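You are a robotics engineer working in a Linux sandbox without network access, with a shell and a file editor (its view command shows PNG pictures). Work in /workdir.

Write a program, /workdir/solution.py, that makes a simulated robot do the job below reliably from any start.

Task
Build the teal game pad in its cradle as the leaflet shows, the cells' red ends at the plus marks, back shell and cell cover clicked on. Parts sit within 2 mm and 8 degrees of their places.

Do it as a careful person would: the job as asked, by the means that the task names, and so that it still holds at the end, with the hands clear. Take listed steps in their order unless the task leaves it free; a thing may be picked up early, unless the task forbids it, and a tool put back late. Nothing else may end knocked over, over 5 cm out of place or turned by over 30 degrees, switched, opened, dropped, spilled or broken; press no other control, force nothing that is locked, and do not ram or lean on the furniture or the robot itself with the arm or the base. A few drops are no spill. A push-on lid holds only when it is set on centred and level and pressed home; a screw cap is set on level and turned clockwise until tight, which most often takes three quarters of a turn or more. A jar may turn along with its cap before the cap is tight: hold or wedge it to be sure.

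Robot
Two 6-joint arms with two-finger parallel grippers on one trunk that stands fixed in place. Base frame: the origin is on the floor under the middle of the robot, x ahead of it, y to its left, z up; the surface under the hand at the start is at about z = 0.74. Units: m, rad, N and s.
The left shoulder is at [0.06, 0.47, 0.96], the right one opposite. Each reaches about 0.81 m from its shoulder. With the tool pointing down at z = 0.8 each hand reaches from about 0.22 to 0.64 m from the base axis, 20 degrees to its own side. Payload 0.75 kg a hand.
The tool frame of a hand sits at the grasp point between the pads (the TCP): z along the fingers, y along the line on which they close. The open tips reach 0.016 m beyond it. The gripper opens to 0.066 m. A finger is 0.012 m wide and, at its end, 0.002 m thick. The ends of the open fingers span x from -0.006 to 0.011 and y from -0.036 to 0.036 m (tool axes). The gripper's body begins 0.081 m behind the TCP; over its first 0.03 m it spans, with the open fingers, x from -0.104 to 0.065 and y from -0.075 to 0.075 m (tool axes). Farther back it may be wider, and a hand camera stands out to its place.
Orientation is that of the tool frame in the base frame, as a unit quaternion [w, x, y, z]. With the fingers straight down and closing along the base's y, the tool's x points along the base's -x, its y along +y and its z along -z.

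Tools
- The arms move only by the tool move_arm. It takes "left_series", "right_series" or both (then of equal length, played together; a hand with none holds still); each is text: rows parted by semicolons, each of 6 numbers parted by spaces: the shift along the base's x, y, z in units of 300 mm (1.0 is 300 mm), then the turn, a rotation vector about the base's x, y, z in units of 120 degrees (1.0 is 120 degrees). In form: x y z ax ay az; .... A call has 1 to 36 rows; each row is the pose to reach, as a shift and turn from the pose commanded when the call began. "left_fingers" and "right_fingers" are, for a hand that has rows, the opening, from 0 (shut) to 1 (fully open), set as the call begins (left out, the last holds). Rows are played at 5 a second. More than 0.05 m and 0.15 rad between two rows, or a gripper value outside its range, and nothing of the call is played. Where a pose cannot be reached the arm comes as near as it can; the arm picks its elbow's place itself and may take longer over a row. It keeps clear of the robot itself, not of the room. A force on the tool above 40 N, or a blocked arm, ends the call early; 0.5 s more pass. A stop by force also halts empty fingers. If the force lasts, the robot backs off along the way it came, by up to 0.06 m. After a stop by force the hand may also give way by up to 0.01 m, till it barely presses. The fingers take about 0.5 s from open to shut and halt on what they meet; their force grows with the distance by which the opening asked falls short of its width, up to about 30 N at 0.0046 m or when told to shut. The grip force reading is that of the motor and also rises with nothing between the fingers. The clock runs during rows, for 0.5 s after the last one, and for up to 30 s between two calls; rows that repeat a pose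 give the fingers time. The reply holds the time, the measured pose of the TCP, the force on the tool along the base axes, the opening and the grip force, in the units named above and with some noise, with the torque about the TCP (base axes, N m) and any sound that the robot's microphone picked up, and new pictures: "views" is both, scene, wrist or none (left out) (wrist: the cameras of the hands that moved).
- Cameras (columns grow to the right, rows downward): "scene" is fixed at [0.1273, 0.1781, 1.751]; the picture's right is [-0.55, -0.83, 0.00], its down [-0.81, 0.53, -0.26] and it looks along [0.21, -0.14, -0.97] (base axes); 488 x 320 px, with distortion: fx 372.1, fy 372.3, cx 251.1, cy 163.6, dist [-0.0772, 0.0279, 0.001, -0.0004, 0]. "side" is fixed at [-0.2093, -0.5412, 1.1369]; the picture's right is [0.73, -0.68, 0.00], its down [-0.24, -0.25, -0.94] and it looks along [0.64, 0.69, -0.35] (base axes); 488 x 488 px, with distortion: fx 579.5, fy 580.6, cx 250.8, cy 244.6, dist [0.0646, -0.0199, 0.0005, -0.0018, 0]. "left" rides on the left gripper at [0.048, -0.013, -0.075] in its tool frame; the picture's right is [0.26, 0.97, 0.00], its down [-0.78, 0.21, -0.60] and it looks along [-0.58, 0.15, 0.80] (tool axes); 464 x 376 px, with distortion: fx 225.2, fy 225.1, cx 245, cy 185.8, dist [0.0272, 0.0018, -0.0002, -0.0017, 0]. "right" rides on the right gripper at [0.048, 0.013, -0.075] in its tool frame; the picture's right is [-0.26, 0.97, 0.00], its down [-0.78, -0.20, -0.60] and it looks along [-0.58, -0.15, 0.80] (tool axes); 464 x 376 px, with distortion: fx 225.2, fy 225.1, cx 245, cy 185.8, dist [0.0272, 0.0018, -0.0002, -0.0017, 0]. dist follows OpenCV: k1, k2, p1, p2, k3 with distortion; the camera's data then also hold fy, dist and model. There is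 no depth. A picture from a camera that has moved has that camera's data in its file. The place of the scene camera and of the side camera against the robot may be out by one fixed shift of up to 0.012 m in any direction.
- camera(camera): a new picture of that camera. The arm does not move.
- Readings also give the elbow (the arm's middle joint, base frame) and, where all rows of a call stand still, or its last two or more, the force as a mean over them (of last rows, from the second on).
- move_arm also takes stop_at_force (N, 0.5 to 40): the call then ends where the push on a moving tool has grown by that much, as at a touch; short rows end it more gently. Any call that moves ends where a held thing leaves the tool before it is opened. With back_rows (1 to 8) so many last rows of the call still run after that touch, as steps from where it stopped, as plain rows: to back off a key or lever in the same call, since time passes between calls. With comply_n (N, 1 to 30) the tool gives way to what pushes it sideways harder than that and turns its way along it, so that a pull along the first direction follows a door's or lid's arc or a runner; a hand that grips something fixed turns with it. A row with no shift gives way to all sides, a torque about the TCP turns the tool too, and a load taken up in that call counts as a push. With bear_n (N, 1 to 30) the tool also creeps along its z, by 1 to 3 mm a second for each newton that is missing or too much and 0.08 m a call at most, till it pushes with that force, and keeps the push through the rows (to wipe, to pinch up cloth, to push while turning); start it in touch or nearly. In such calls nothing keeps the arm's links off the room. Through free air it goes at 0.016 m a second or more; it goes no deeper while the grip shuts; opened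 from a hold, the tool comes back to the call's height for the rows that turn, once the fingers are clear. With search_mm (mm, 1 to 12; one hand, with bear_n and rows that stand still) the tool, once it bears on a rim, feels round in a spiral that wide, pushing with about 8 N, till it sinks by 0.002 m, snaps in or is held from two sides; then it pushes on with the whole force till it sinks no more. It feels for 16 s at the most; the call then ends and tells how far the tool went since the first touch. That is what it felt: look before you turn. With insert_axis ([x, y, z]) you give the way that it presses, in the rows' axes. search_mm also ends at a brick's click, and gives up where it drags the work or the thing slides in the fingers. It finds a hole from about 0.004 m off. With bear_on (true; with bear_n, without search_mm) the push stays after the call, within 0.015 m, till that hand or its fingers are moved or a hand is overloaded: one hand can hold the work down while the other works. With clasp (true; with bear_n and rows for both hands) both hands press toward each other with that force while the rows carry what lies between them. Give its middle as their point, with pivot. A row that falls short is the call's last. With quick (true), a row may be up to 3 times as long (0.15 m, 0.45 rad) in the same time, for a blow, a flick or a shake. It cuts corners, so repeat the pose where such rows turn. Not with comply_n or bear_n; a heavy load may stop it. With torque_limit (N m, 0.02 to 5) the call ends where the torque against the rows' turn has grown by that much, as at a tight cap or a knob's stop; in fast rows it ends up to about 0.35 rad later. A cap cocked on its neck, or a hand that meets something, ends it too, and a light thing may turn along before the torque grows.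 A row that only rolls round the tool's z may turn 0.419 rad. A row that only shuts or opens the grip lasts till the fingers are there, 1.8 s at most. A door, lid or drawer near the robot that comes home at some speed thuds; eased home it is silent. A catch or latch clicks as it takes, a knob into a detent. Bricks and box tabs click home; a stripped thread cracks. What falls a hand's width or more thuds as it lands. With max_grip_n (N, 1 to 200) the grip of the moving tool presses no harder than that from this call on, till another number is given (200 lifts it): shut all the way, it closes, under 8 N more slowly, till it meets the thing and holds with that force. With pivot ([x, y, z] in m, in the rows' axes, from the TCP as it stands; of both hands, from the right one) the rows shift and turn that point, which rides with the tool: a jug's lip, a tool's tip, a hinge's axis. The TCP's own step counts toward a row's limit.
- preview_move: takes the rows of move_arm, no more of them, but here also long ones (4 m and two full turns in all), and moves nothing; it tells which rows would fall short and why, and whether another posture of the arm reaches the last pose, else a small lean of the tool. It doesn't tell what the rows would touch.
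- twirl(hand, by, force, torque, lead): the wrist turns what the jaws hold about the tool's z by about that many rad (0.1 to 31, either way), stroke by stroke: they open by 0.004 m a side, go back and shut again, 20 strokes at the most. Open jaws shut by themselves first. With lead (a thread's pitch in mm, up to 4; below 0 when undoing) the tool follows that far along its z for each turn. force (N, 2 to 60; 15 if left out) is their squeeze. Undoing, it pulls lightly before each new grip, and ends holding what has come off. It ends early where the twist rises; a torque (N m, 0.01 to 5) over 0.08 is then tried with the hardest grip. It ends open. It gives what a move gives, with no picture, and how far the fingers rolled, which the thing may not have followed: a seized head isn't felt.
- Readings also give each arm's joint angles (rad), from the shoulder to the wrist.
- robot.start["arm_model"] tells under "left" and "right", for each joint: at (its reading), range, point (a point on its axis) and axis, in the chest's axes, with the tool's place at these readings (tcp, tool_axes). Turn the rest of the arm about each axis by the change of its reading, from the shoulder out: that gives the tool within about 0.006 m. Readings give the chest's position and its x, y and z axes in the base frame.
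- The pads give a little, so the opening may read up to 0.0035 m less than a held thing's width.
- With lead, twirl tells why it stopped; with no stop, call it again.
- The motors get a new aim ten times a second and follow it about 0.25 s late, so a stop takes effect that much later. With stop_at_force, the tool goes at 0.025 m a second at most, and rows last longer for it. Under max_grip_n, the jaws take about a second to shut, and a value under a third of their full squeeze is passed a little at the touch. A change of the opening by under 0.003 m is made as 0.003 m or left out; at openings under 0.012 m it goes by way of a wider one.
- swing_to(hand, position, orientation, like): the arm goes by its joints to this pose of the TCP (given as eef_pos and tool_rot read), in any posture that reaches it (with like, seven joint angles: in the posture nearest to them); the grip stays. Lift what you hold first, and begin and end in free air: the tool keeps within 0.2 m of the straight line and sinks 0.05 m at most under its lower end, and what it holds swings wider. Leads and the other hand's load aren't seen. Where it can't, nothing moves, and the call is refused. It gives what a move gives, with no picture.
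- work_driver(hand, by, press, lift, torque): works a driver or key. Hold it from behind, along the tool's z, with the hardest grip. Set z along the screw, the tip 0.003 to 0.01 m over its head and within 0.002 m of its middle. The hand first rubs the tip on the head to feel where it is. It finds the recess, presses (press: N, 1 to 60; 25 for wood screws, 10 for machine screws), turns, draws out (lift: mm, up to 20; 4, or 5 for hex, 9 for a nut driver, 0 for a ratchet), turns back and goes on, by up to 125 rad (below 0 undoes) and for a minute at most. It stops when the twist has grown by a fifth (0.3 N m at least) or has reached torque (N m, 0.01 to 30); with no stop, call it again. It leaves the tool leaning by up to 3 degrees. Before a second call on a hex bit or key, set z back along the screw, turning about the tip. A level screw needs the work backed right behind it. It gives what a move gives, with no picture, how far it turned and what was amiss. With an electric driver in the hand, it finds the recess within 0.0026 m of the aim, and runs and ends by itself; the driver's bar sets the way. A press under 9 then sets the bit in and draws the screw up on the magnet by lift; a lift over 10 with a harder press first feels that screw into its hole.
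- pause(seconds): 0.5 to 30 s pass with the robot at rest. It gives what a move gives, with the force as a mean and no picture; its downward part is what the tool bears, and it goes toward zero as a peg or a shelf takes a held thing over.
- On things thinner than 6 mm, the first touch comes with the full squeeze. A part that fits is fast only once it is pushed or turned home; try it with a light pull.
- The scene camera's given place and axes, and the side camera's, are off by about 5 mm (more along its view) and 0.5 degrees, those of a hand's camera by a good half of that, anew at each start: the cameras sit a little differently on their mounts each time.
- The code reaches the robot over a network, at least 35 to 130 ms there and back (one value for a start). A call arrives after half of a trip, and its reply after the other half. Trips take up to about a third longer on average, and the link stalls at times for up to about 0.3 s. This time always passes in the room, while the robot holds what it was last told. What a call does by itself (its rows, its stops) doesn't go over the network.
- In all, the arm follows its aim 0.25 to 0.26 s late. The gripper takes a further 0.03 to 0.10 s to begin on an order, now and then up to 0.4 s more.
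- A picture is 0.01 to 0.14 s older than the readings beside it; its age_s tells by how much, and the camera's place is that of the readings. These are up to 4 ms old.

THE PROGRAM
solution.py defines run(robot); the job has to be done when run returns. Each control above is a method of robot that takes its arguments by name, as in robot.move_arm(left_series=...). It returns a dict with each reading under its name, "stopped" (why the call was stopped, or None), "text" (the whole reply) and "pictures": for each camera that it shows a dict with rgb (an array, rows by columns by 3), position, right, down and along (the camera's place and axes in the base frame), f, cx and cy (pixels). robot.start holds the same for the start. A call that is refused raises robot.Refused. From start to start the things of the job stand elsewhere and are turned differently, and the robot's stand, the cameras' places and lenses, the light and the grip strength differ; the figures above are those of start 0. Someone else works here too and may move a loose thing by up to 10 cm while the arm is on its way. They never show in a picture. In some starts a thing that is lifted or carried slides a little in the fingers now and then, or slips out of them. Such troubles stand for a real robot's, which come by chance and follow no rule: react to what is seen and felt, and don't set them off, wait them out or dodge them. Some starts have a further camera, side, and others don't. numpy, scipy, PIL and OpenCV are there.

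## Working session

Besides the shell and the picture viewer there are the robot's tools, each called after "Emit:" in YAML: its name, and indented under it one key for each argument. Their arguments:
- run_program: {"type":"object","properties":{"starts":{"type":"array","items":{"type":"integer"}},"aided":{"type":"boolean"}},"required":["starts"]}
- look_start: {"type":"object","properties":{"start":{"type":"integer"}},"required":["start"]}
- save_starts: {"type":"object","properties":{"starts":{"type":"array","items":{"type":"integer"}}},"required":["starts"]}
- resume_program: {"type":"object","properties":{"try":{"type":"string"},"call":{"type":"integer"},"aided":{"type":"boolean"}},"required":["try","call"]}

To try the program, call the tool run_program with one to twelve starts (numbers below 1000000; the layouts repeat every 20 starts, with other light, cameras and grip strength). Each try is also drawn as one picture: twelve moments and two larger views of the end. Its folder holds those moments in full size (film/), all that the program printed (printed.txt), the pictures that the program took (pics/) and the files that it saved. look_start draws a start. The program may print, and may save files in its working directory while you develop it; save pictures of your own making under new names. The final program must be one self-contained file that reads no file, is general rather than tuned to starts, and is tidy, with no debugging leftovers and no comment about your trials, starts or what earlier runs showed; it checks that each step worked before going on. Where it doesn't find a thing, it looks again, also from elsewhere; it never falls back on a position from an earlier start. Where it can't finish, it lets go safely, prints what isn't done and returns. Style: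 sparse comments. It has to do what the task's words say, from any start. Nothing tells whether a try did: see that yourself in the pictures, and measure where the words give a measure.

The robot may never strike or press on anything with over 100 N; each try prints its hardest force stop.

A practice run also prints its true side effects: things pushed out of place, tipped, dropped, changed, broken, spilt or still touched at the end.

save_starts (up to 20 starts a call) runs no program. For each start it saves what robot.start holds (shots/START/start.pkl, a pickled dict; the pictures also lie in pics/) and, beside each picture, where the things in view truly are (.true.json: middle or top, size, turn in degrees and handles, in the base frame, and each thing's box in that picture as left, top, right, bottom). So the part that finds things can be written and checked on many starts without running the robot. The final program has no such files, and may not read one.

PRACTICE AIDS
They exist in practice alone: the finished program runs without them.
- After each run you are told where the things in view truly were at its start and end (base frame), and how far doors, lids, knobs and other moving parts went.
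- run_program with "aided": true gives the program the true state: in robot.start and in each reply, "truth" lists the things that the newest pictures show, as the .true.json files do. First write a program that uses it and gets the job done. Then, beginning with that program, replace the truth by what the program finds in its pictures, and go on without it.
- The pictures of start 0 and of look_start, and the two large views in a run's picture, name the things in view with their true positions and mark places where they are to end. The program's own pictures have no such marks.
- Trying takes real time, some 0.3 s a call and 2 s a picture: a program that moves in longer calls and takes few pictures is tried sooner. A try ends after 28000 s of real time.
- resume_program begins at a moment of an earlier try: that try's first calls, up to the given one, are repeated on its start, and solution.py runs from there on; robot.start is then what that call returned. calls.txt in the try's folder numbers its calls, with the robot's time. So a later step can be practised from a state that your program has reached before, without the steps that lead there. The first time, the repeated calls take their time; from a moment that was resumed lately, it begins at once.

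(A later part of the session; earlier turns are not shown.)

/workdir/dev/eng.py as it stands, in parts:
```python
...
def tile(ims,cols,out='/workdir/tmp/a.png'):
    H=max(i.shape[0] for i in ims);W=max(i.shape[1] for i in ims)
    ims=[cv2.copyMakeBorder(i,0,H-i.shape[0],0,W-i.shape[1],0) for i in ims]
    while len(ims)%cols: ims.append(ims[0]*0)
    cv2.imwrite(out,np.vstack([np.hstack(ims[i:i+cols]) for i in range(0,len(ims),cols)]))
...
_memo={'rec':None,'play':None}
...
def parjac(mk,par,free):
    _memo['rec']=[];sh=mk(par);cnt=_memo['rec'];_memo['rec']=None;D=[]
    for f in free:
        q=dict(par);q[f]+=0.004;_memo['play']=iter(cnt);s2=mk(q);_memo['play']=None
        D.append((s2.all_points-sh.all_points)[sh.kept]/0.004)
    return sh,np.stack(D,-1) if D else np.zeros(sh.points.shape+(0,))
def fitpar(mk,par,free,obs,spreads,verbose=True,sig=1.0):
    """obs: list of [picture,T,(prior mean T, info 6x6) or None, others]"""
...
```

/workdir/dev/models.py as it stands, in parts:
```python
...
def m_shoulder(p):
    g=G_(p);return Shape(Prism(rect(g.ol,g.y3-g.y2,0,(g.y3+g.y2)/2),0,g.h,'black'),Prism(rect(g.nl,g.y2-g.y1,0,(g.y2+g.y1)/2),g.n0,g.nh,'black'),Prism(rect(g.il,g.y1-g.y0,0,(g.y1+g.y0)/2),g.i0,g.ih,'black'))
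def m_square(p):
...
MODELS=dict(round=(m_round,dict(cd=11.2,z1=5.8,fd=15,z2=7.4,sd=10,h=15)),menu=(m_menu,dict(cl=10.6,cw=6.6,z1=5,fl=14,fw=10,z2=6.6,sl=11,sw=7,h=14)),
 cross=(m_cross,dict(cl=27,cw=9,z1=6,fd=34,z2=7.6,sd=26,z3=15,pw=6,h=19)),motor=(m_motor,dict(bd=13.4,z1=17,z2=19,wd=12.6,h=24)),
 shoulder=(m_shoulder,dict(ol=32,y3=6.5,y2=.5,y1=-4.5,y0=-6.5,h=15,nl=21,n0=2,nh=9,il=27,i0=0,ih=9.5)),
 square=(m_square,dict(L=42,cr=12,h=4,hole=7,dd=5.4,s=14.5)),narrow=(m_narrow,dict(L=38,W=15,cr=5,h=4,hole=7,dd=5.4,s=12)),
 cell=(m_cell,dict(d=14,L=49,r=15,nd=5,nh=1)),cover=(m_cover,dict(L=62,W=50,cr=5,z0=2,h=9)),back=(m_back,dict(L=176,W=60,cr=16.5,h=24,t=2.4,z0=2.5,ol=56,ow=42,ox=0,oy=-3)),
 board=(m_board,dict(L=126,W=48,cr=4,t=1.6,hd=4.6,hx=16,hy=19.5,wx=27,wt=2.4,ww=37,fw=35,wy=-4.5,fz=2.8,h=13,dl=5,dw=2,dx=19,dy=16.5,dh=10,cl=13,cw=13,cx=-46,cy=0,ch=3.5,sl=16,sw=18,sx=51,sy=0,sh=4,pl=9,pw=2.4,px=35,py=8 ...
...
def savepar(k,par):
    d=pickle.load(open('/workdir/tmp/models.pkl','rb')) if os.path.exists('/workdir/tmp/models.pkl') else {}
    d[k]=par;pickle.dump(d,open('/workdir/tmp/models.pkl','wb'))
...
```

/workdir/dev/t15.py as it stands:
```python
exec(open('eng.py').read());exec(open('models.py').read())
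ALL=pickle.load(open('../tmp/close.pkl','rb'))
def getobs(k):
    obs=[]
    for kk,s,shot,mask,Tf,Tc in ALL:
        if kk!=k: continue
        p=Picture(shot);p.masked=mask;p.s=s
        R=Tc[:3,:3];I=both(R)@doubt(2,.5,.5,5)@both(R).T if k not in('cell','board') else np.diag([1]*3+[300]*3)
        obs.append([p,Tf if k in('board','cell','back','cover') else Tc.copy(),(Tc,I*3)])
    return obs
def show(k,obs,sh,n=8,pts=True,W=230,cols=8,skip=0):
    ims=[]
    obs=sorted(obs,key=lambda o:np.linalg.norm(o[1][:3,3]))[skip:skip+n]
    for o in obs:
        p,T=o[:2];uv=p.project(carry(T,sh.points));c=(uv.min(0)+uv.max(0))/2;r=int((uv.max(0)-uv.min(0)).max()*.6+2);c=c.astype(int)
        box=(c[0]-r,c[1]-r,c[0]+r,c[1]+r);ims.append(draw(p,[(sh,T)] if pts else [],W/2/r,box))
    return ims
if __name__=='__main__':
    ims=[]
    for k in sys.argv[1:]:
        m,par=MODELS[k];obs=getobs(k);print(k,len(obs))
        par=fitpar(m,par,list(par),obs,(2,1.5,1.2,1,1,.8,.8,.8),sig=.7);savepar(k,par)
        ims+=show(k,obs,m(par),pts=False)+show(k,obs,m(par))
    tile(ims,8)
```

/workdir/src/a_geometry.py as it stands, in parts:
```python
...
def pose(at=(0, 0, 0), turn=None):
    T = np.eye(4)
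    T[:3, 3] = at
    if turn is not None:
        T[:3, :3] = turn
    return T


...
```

View /workdir/tmp/a.png

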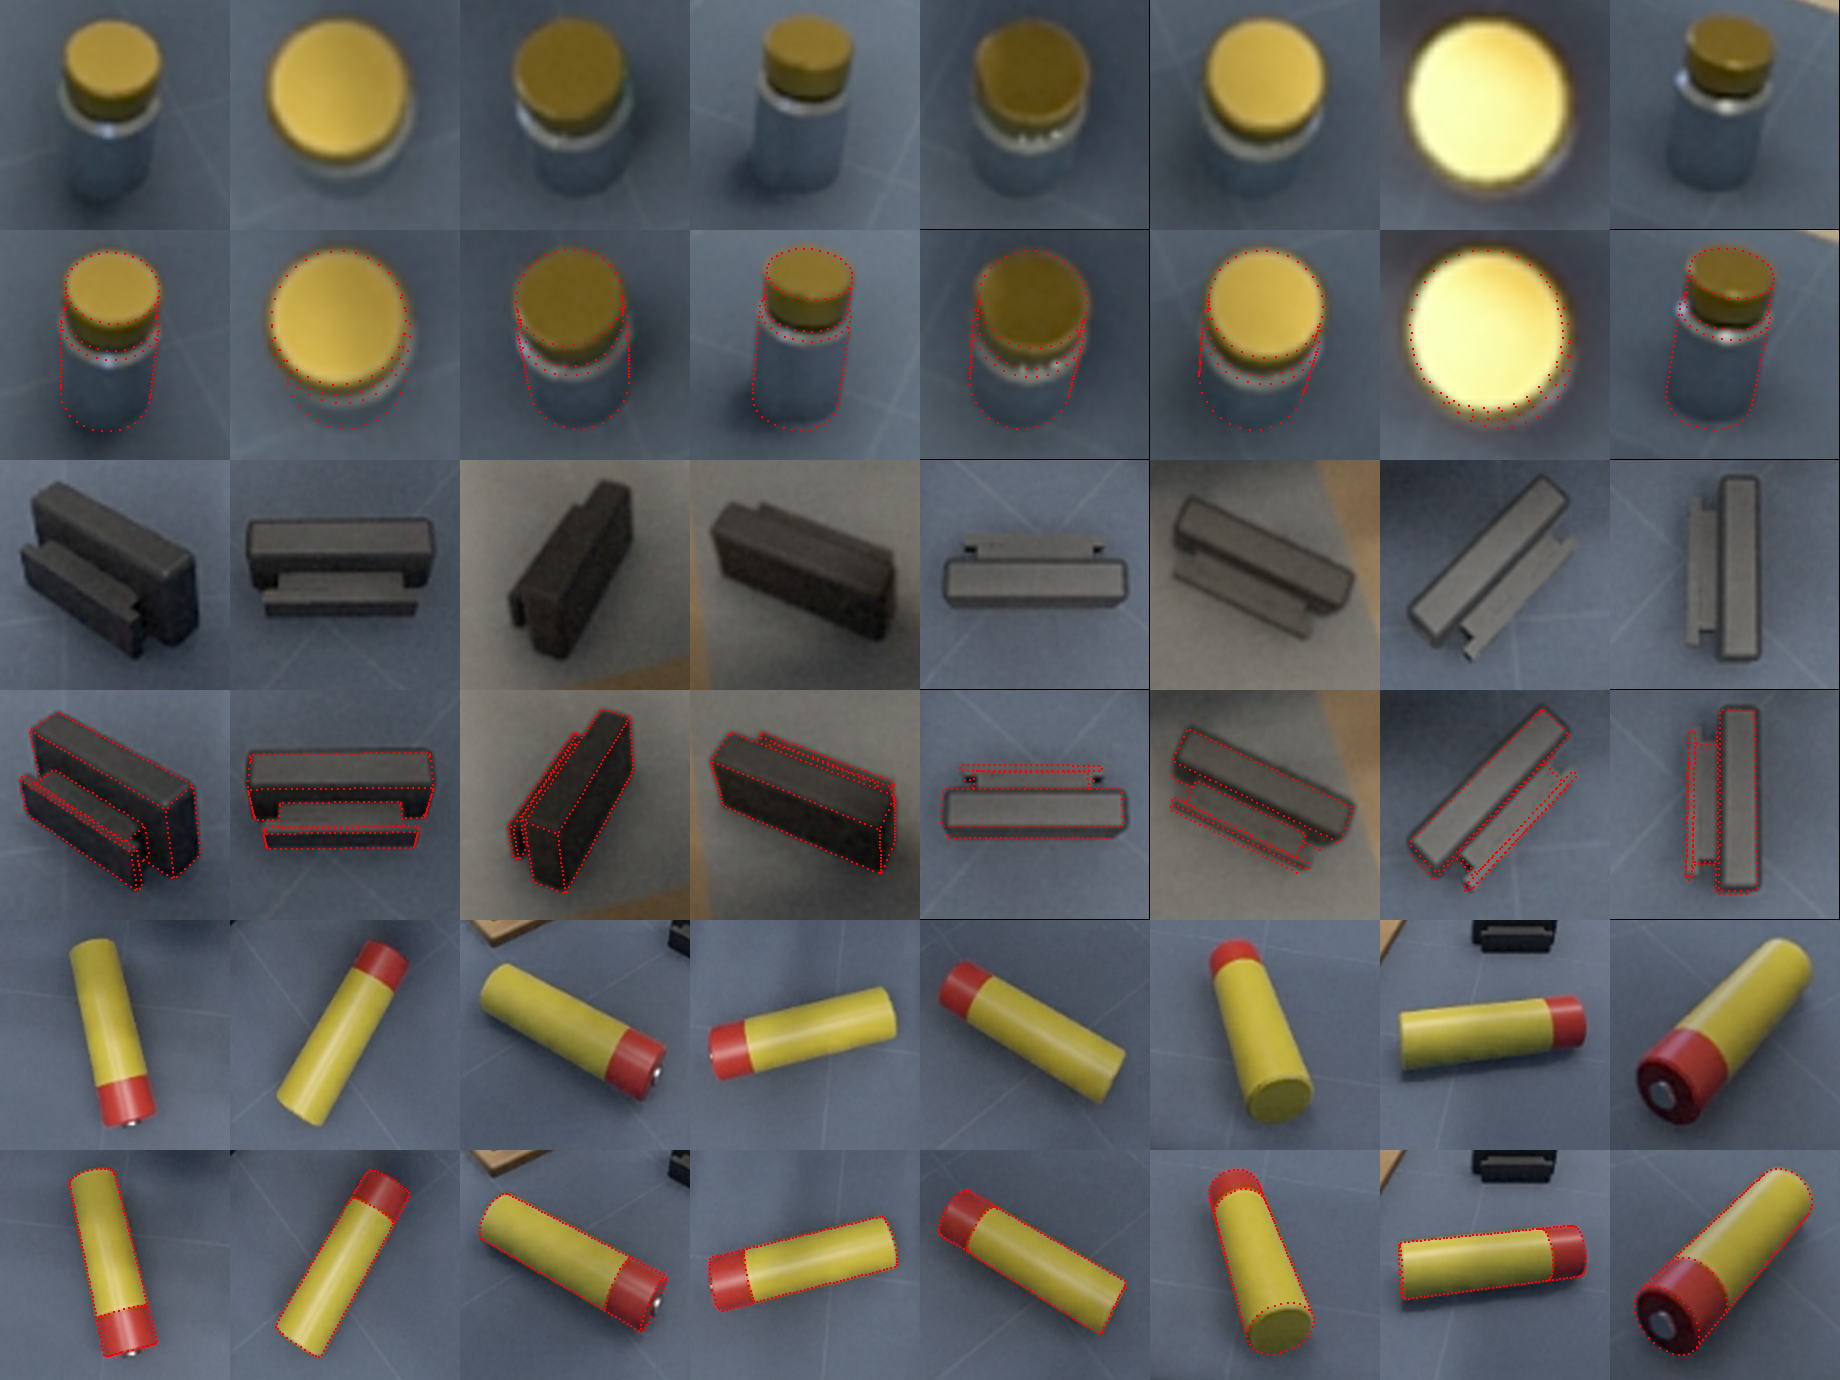

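```bash
cd /workdir/dev; python - <<'E'
s=open('models.py').read()
s=s.replace("g.n0,g.nh,'black')","g.n0,g.ih,'black')")
open('models.py','w').write(s)
E
python - <<'E'
exec(open('t15.py').read().split("if __name__")[0])
m,par=MODELS['shoulder'];par.update(y0=-6,y1=-4.2,i0=0,ih=8.5);obs=getobs('shoulder')
par=fitpar(m,par,['ol','y3','y2','y1','y0','h','nl','il','ih'],obs,(1.5,1.2,1,1,.8,.8,.8,.8,.8),sig=1.5);savepar('shoulder',par)
E
time python t15.py square narrow cover
```

```text
1.5 0.348 0.19 | 1.2 0.523 0.18 | 1 0.577 0.09 | 1 0.625 0.05 | 0.8 0.665 0.03 | 0.8 0.673 0.03 | 0.8 0.68 0.03 | 0.8 0.681 0.03 | 0.8 0.682 0.02 | 
 {'ol': 31.564, 'y3': 6.531, 'y2': -0.365, 'y1': -3.981, 'y0': -5.72, 'h': 14.046, 'nl': 21.913, 'n0': 1.761, 'nh': 8.148, 'il': 26.665, 'i0': 0, 'ih': 8.026}
sd {'ol': 0.08, 'y3': 0.12, 'y2': 0.13, 'y1': 0.16, 'y0': 0.13, 'h': 0.07, 'nl': 0.17, 'il': 0.13, 'ih': 0.09}
square 16
2 0.339 0.46 | 1.5 0.712 0.51 | 1.2 0.773 0.33 | 1 0.787 0.17 | 1 0.787 0.09 | 0.8 0.786 0.04 | 0.8 0.786 0.02 | 0.8 0.785 0.01 | 
 {'L': 42.035, 'cr': 10.379, 'h': 3.813, 'hole': 6.629, 'dd': 4.845, 's': 14.49}
sd {'L': 0.05, 'cr': 0.07, 'h': 0.04, 'hole': 0.06, 'dd': 0.03, 's': 0.02}
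narrow 16
2 0.415 0.37 | 1.5 0.715 0.19 | 1.2 0.756 0.12 | 1 0.761 0.06 | 1 0.761 0.04 | 0.8 0.761 0.02 | 0.8 0.762 0.01 | 0.8 0.763 0.01 | 
 {'L': 38.067, 'W': 15.134, 'cr': 4.361, 'h': 3.817, 'hole': 6.617, 'dd': 4.911, 's': 12.024}
sd {'L': 0.07, 'W': 0.04, 'cr': 0.09, 'h': 0.05, 'hole': 0.06, 'dd': 0.04, 's': 0.03}
cover 15
2 0.728 0.64 | 1.5 0.714 0.24 | 1.2 0.722 0.09 | 1 0.727 0.06 | 1 0.728 0.06 | 0.8 0.734 0.07 | 0.8 0.746 0.07 | 0.8 0.753 0.06 | 
 {'L': 63.052, 'W': 48.903, 'cr': 4.643, 'z0': 2.105, 'h': 9.356}
sd {'L': 0.07, 'W': 0.07, 'cr': 0.1, 'z0': 0.1, 'h': 0.09}
real	0m3.282s
user	0m3.192s
sys	0m0.196s
```

View /workdir/tmp/a.png

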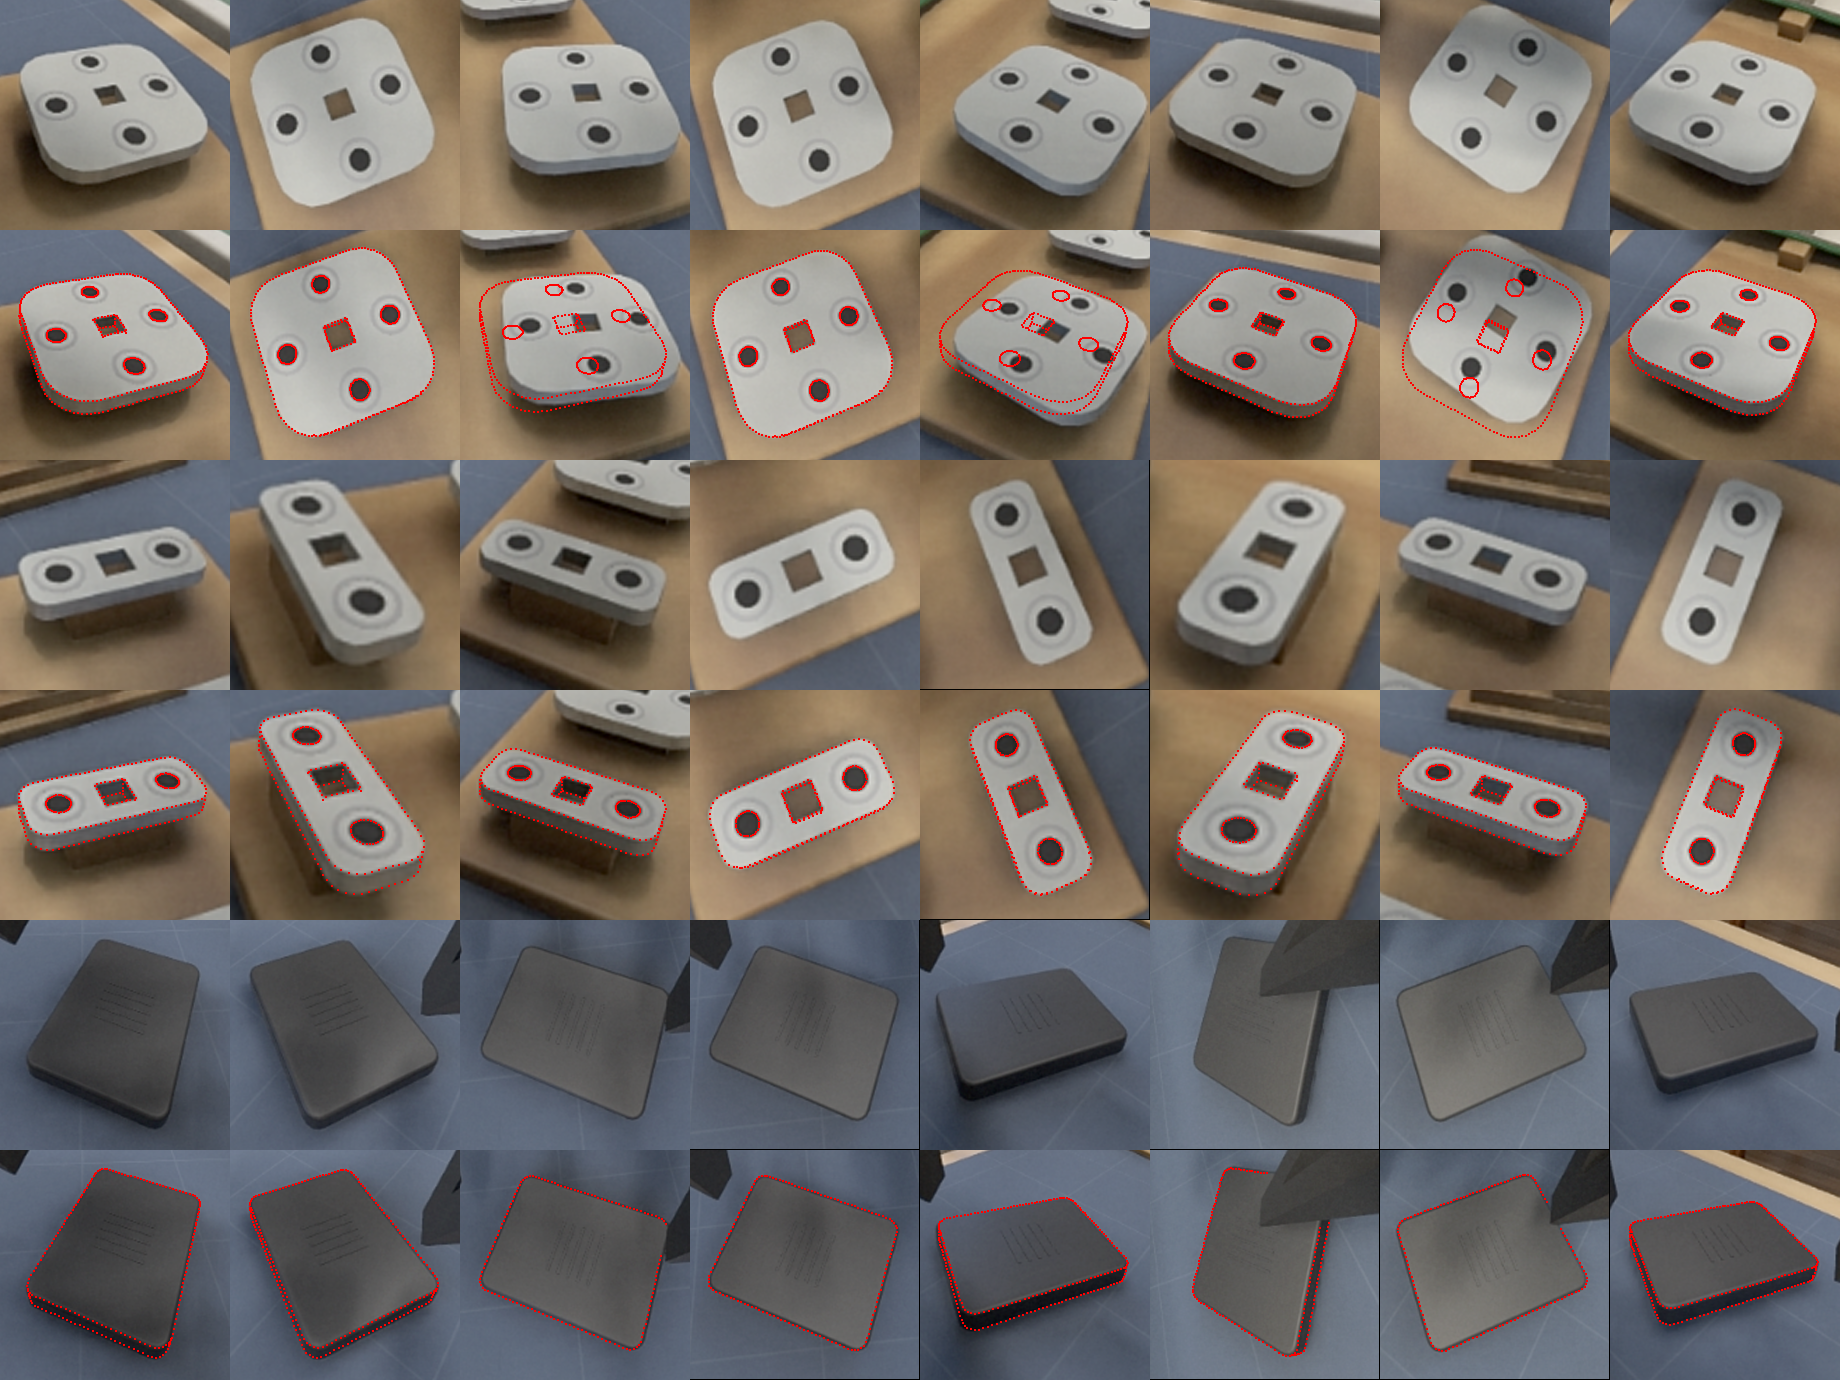

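```bash
cd /workdir/dev; python - <<'E'
exec(open('t15.py').read().split("if __name__")[0])
m,par=MODELS['board'];obs=getobs('board')
for o in obs:o[2]=None
par=fitpar(m,par,[k for k in par if k!='L'],obs,(4,3,3,2,2,1.5,1.5,1.2,1,1,.8,.8,.8,.8,.8),sig=1.5);savepar('board',par)
tile(show('',obs,m(par),n=4,pts=False,W=460)+show('',obs,m(par),n=4,W=460)+show('',obs,m(par),n=2,W=460,skip=5,pts=False)+show('',obs,m(par),n=2,W=460,skip=5),4)
E
```

```text
4 0.496 1.16 | Traceback (most recent call last):
  File "<stdin>", line 4, in <module>
  File "<string>", line 67, in fitpar
  File "<string>", line 60, in parjac
  File "<string>", line 29, in m_board
  File "/workdir/src/a_geometry.py", line 114, in __init__
    self._trace()
    ~~~~~~~~~~~^^
  File "/workdir/src/a_geometry.py", line 150, in _trace
    add(np.r_[a, p.high], np.r_[b, p.high], Z, out, False)
    ~~~^^^^^^^^^^^^^^^^^^^^^^^^^^^^^^^^^^^^^^^^^^^^^^^^^^^
  File "/workdir/src/a_geometry.py", line 142, in add
    points = self._along(a, b)
  File "<string>", line 51, in _along
StopIteration
```

View /workdir/tmp/a.png

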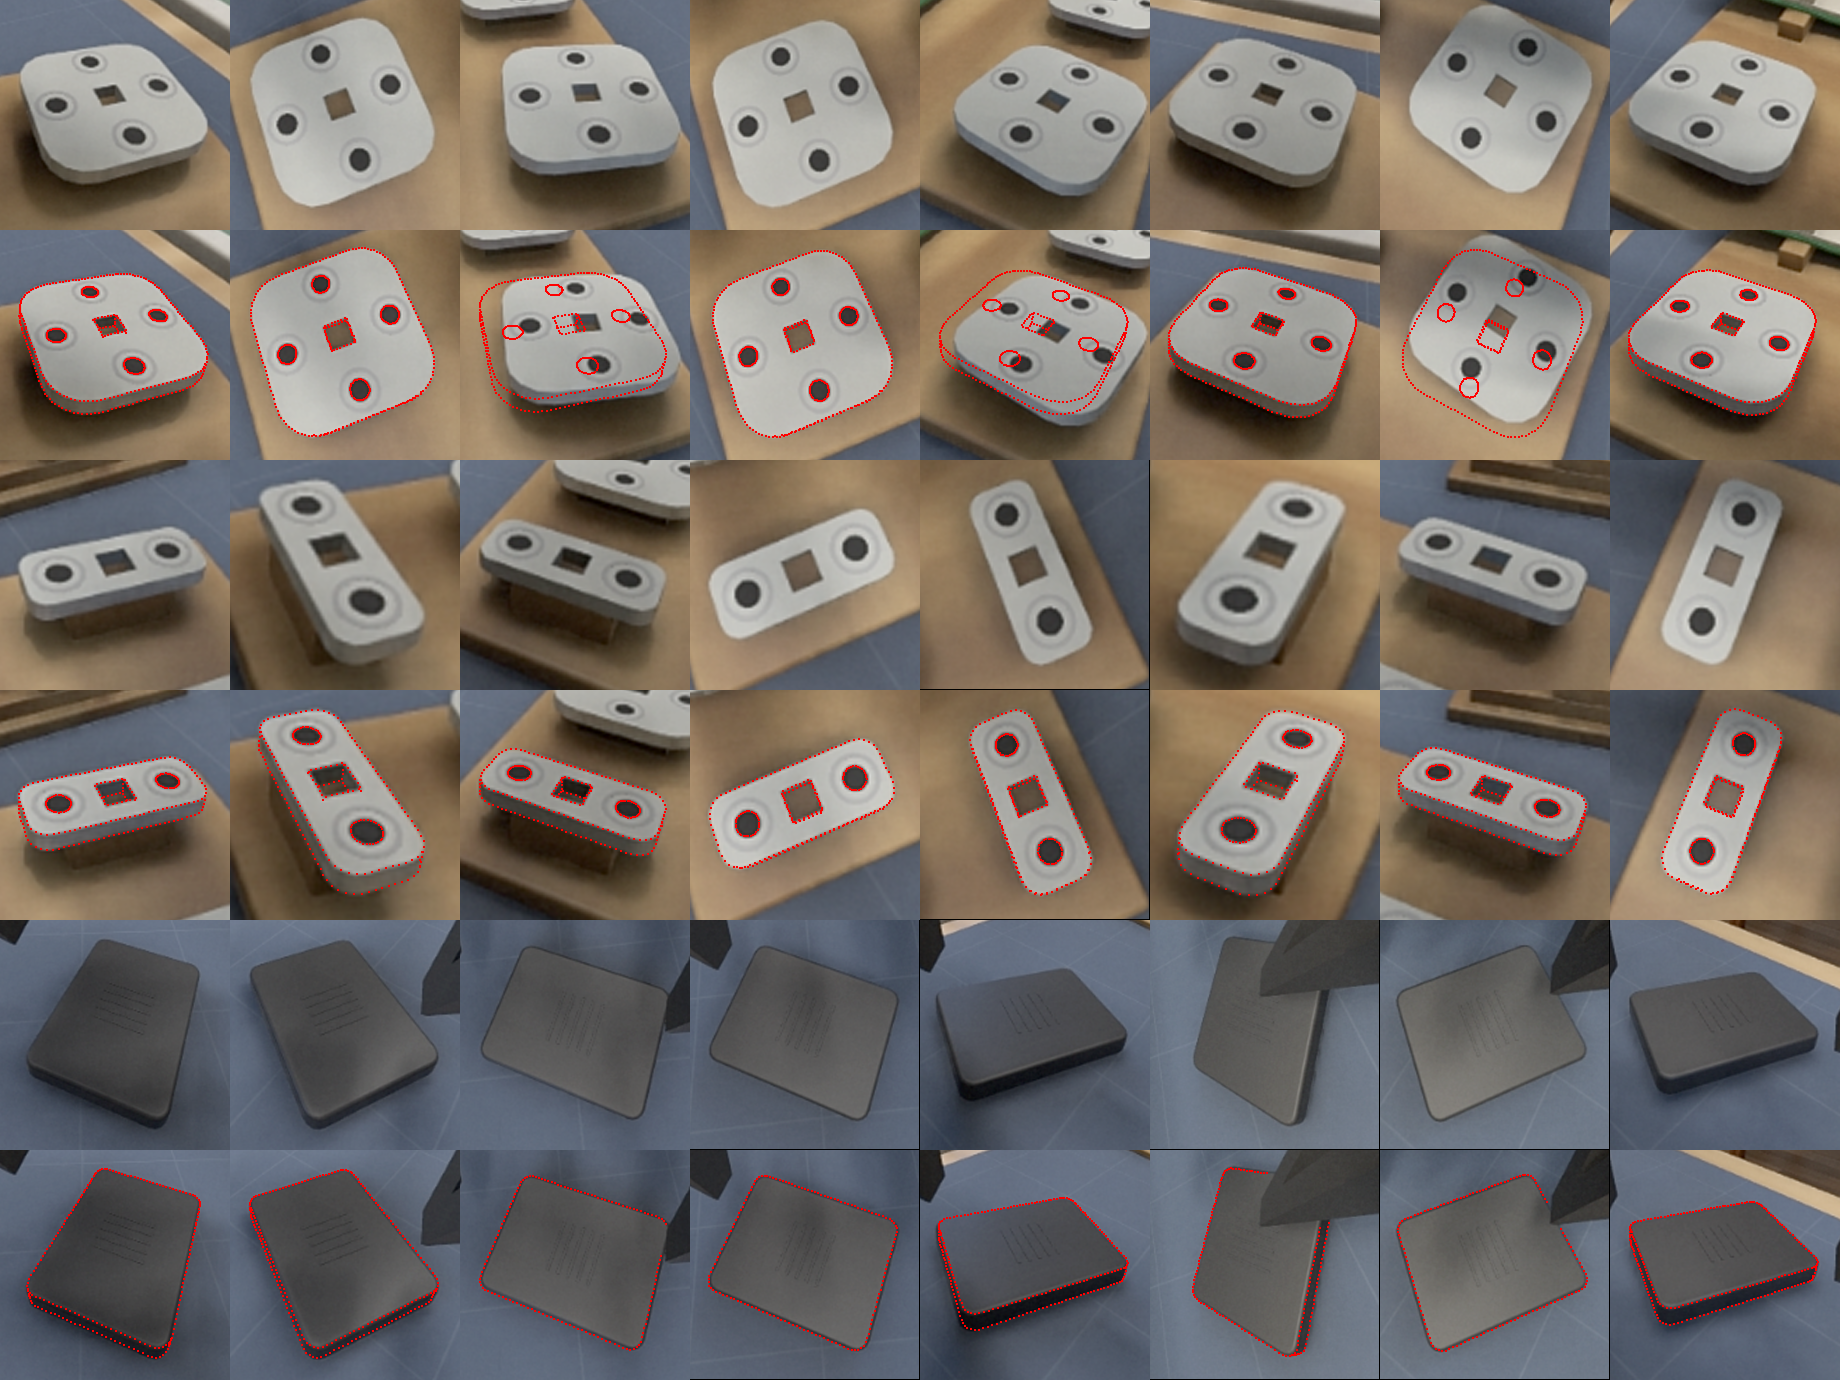

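```bash
cd /workdir/dev; python - <<'E'
s=open('eng.py').read()
s=s.replace("""        q=dict(par);q[f]+=0.004;_memo['play']=iter(cnt);s2=mk(q);_memo['play']=None
        D.append((s2.all_points-sh.all_points)[sh.kept]/0.004)""","""        for e in (0.004,-0.004):
            try:
                q=dict(par);q[f]+=e;_memo['play']=iter(cnt);s2=mk(q);d=(s2.all_points-sh.all_points)[sh.kept]/e;break
            except (StopIteration,ValueError): pass
            finally: _memo['play']=None
        D.append(d)""")
open('eng.py','w').write(s)
E
python - <<'E'
exec(open('t15.py').read().split("if __name__")[0])
m,par=MODELS['board'];obs=getobs('board')
for o in obs:o[2]=None
par=fitpar(m,par,[k for k in par if k!='L'],obs,(4,3,3,2,2,1.5,1.5,1.2,1,1,.8,.8,.8,.8,.8),sig=1.5);savepar('board',par)
tile(show('',obs,m(par),n=4,pts=False,W=460)+show('',obs,m(par),n=4,W=460)+show('',obs,m(par),n=2,W=460,skip=5,pts=False)+show('',obs,m(par),n=2,W=460,skip=5),4)
E
```

```text
4 0.496 1.16 | 3 0.607 0.91 | 3 0.666 0.33 | 2 0.712 0.39 | 2 0.74 0.18 | 1.5 0.752 0.08 | 1.5 0.751 0.03 | 1.2 0.755 0.06 | 1 0.754 0.07 | 1 0.756 0.07 | 0.8 0.756 0.08 | 0.8 0.756 0.07 | 0.8 0.757 0.07 | 0.8 0.756 0.07 | 0.8 0.756 0.05 | 
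 {'L': 126, 'W': 47.995, 'cr': 3.525, 't': 1.148, 'hd': 4.784, 'hx': 16.081, 'hy': 19.569, 'wx': 26.893, 'wt': 2.417, 'ww': 37.534, 'fw': 37.602, 'wy': -3.257, 'fz': 3.285, 'h': 12.409, 'dl': 5.858, 'dw': 2.432, 'dx': 18.026, 'dy': 17.658, 'dh': 10.085, 'cl': 14.376, 'cw': 14.402, 'cx': -46.116, 'cy': 0.049, 'ch': 2.088, 'sl': 15.547, 'sw': 17.782, 'sx': 52.073, 'sy': 0.027, 'sh': 3.79, 'pl': 9.482, 'pw': 2.64, 'px': 35.088, 'py': 8.789}
sd {'W': 0.05, 'cr': 0.13, 't': 0.06, 'hd': 0.06, 'hx': 0.04, 'hy': 0.05, 'wx': 0.02, 'wt': 0.04, 'ww': 0.09, 'fw': 0.07, 'wy': 0.03, 'fz': 0.07, 'h': 0.07, 'dl': 0.06, 'dw': 0.06, 'dx': 0.03, 'dy': 0.04, 'dh': 0.07, 'cl': 0.08, 'cw': 0.09, 'cx': 0.05, 'cy': 0.05, 'ch': 0.1, 'sl': 0.08, 'sw': 0.09, 'sx': 0.05, 'sy': 0.05, 'sh': 0.1, 'pl': 0.1, 'pw': 0.07, 'px': 0.05, 'py': 0.04}
```

View /workdir/tmp/a.png

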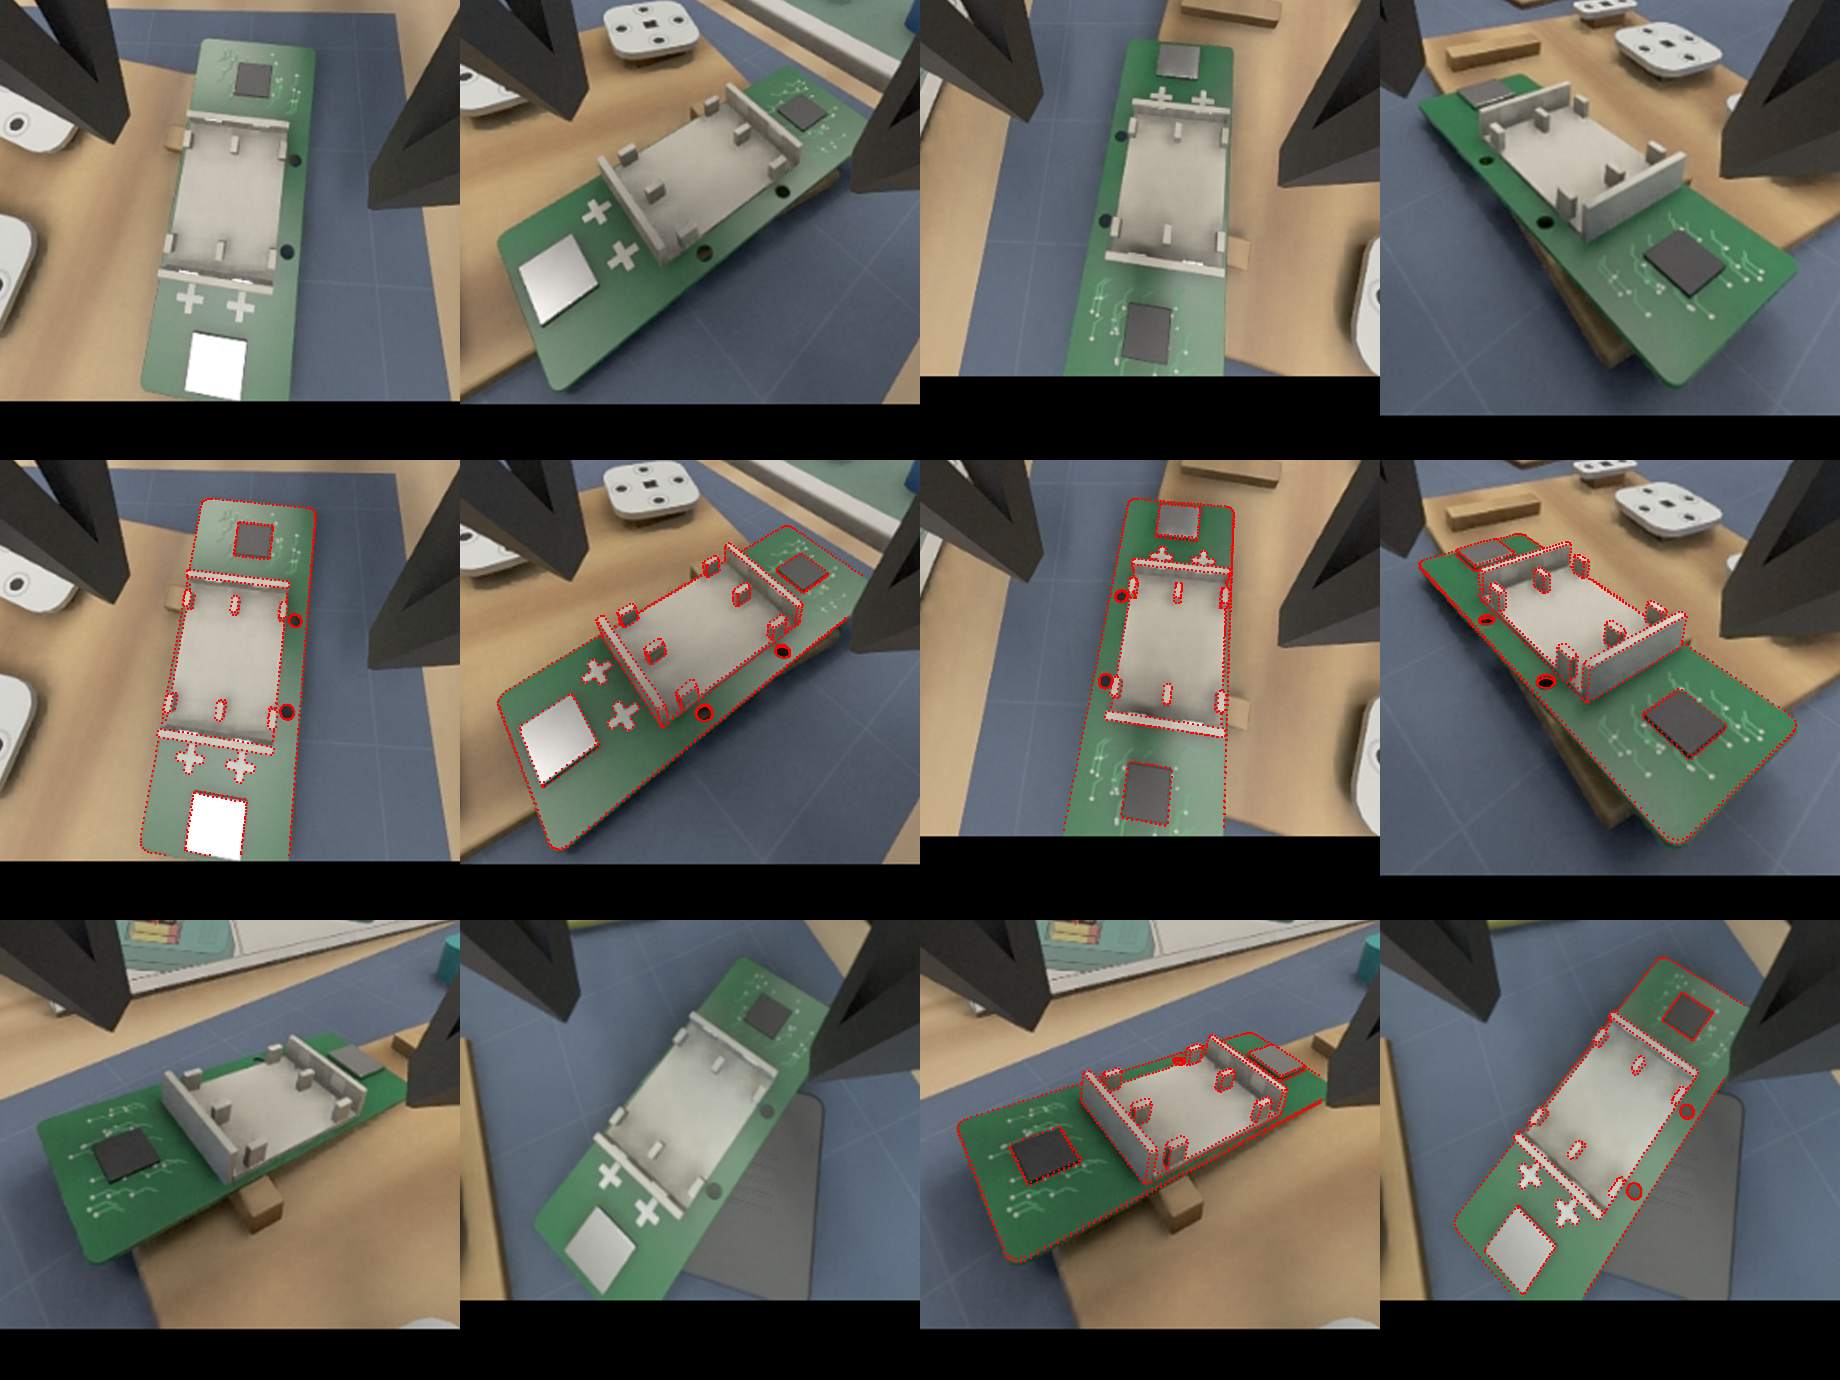

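```bash
cd /workdir/dev; cat > t16.py <<'E'
exec(open('t15.py').read().split("if __name__")[0])
m,par=MODELS['back'];obs=getobs('back');print(len(obs))
for o in obs:o[2]=None
par.update(h=21.4,z0=0)
for o in obs: o[1]=o[1]@pose((0,0,2.6))
par=fitpar(m,par,[k for k in par if k not in('L','z0')],obs,(4,3,3,2,2,1.5,1.5,1.2,1,1,.8,.8),sig=1.5);savepar('back',par)
tile(show('',obs,m(par),n=6,pts=False,W=600)+show('',obs,m(par),n=3,W=600),3)
E
python t16.py
```

```text
5
4 0.759 0.42 | 3 0.79 0.4 | 3 0.83 0.41 | 2 0.843 0.24 | 2 0.875 0.12 | 1.5 0.875 0.05 | 1.5 0.887 0.04 | 1.2 0.873 0.03 | 1 0.888 0.02 | 1 0.89 0.01 | 0.8 0.878 0.01 | 0.8 0.891 0.0 | 
 {'L': 176, 'W': 60.832, 'cr': 16.987, 'h': 21.396, 't': 2.419, 'z0': 0, 'ol': 56.113, 'ow': 41.167, 'ox': 0.23, 'oy': -1.337}
sd {'W': 0.26, 'cr': 0.26, 'h': 0.27, 't': 0.27, 'ol': 0.27, 'ow': 0.26, 'ox': 0.27, 'oy': 0.22}
```

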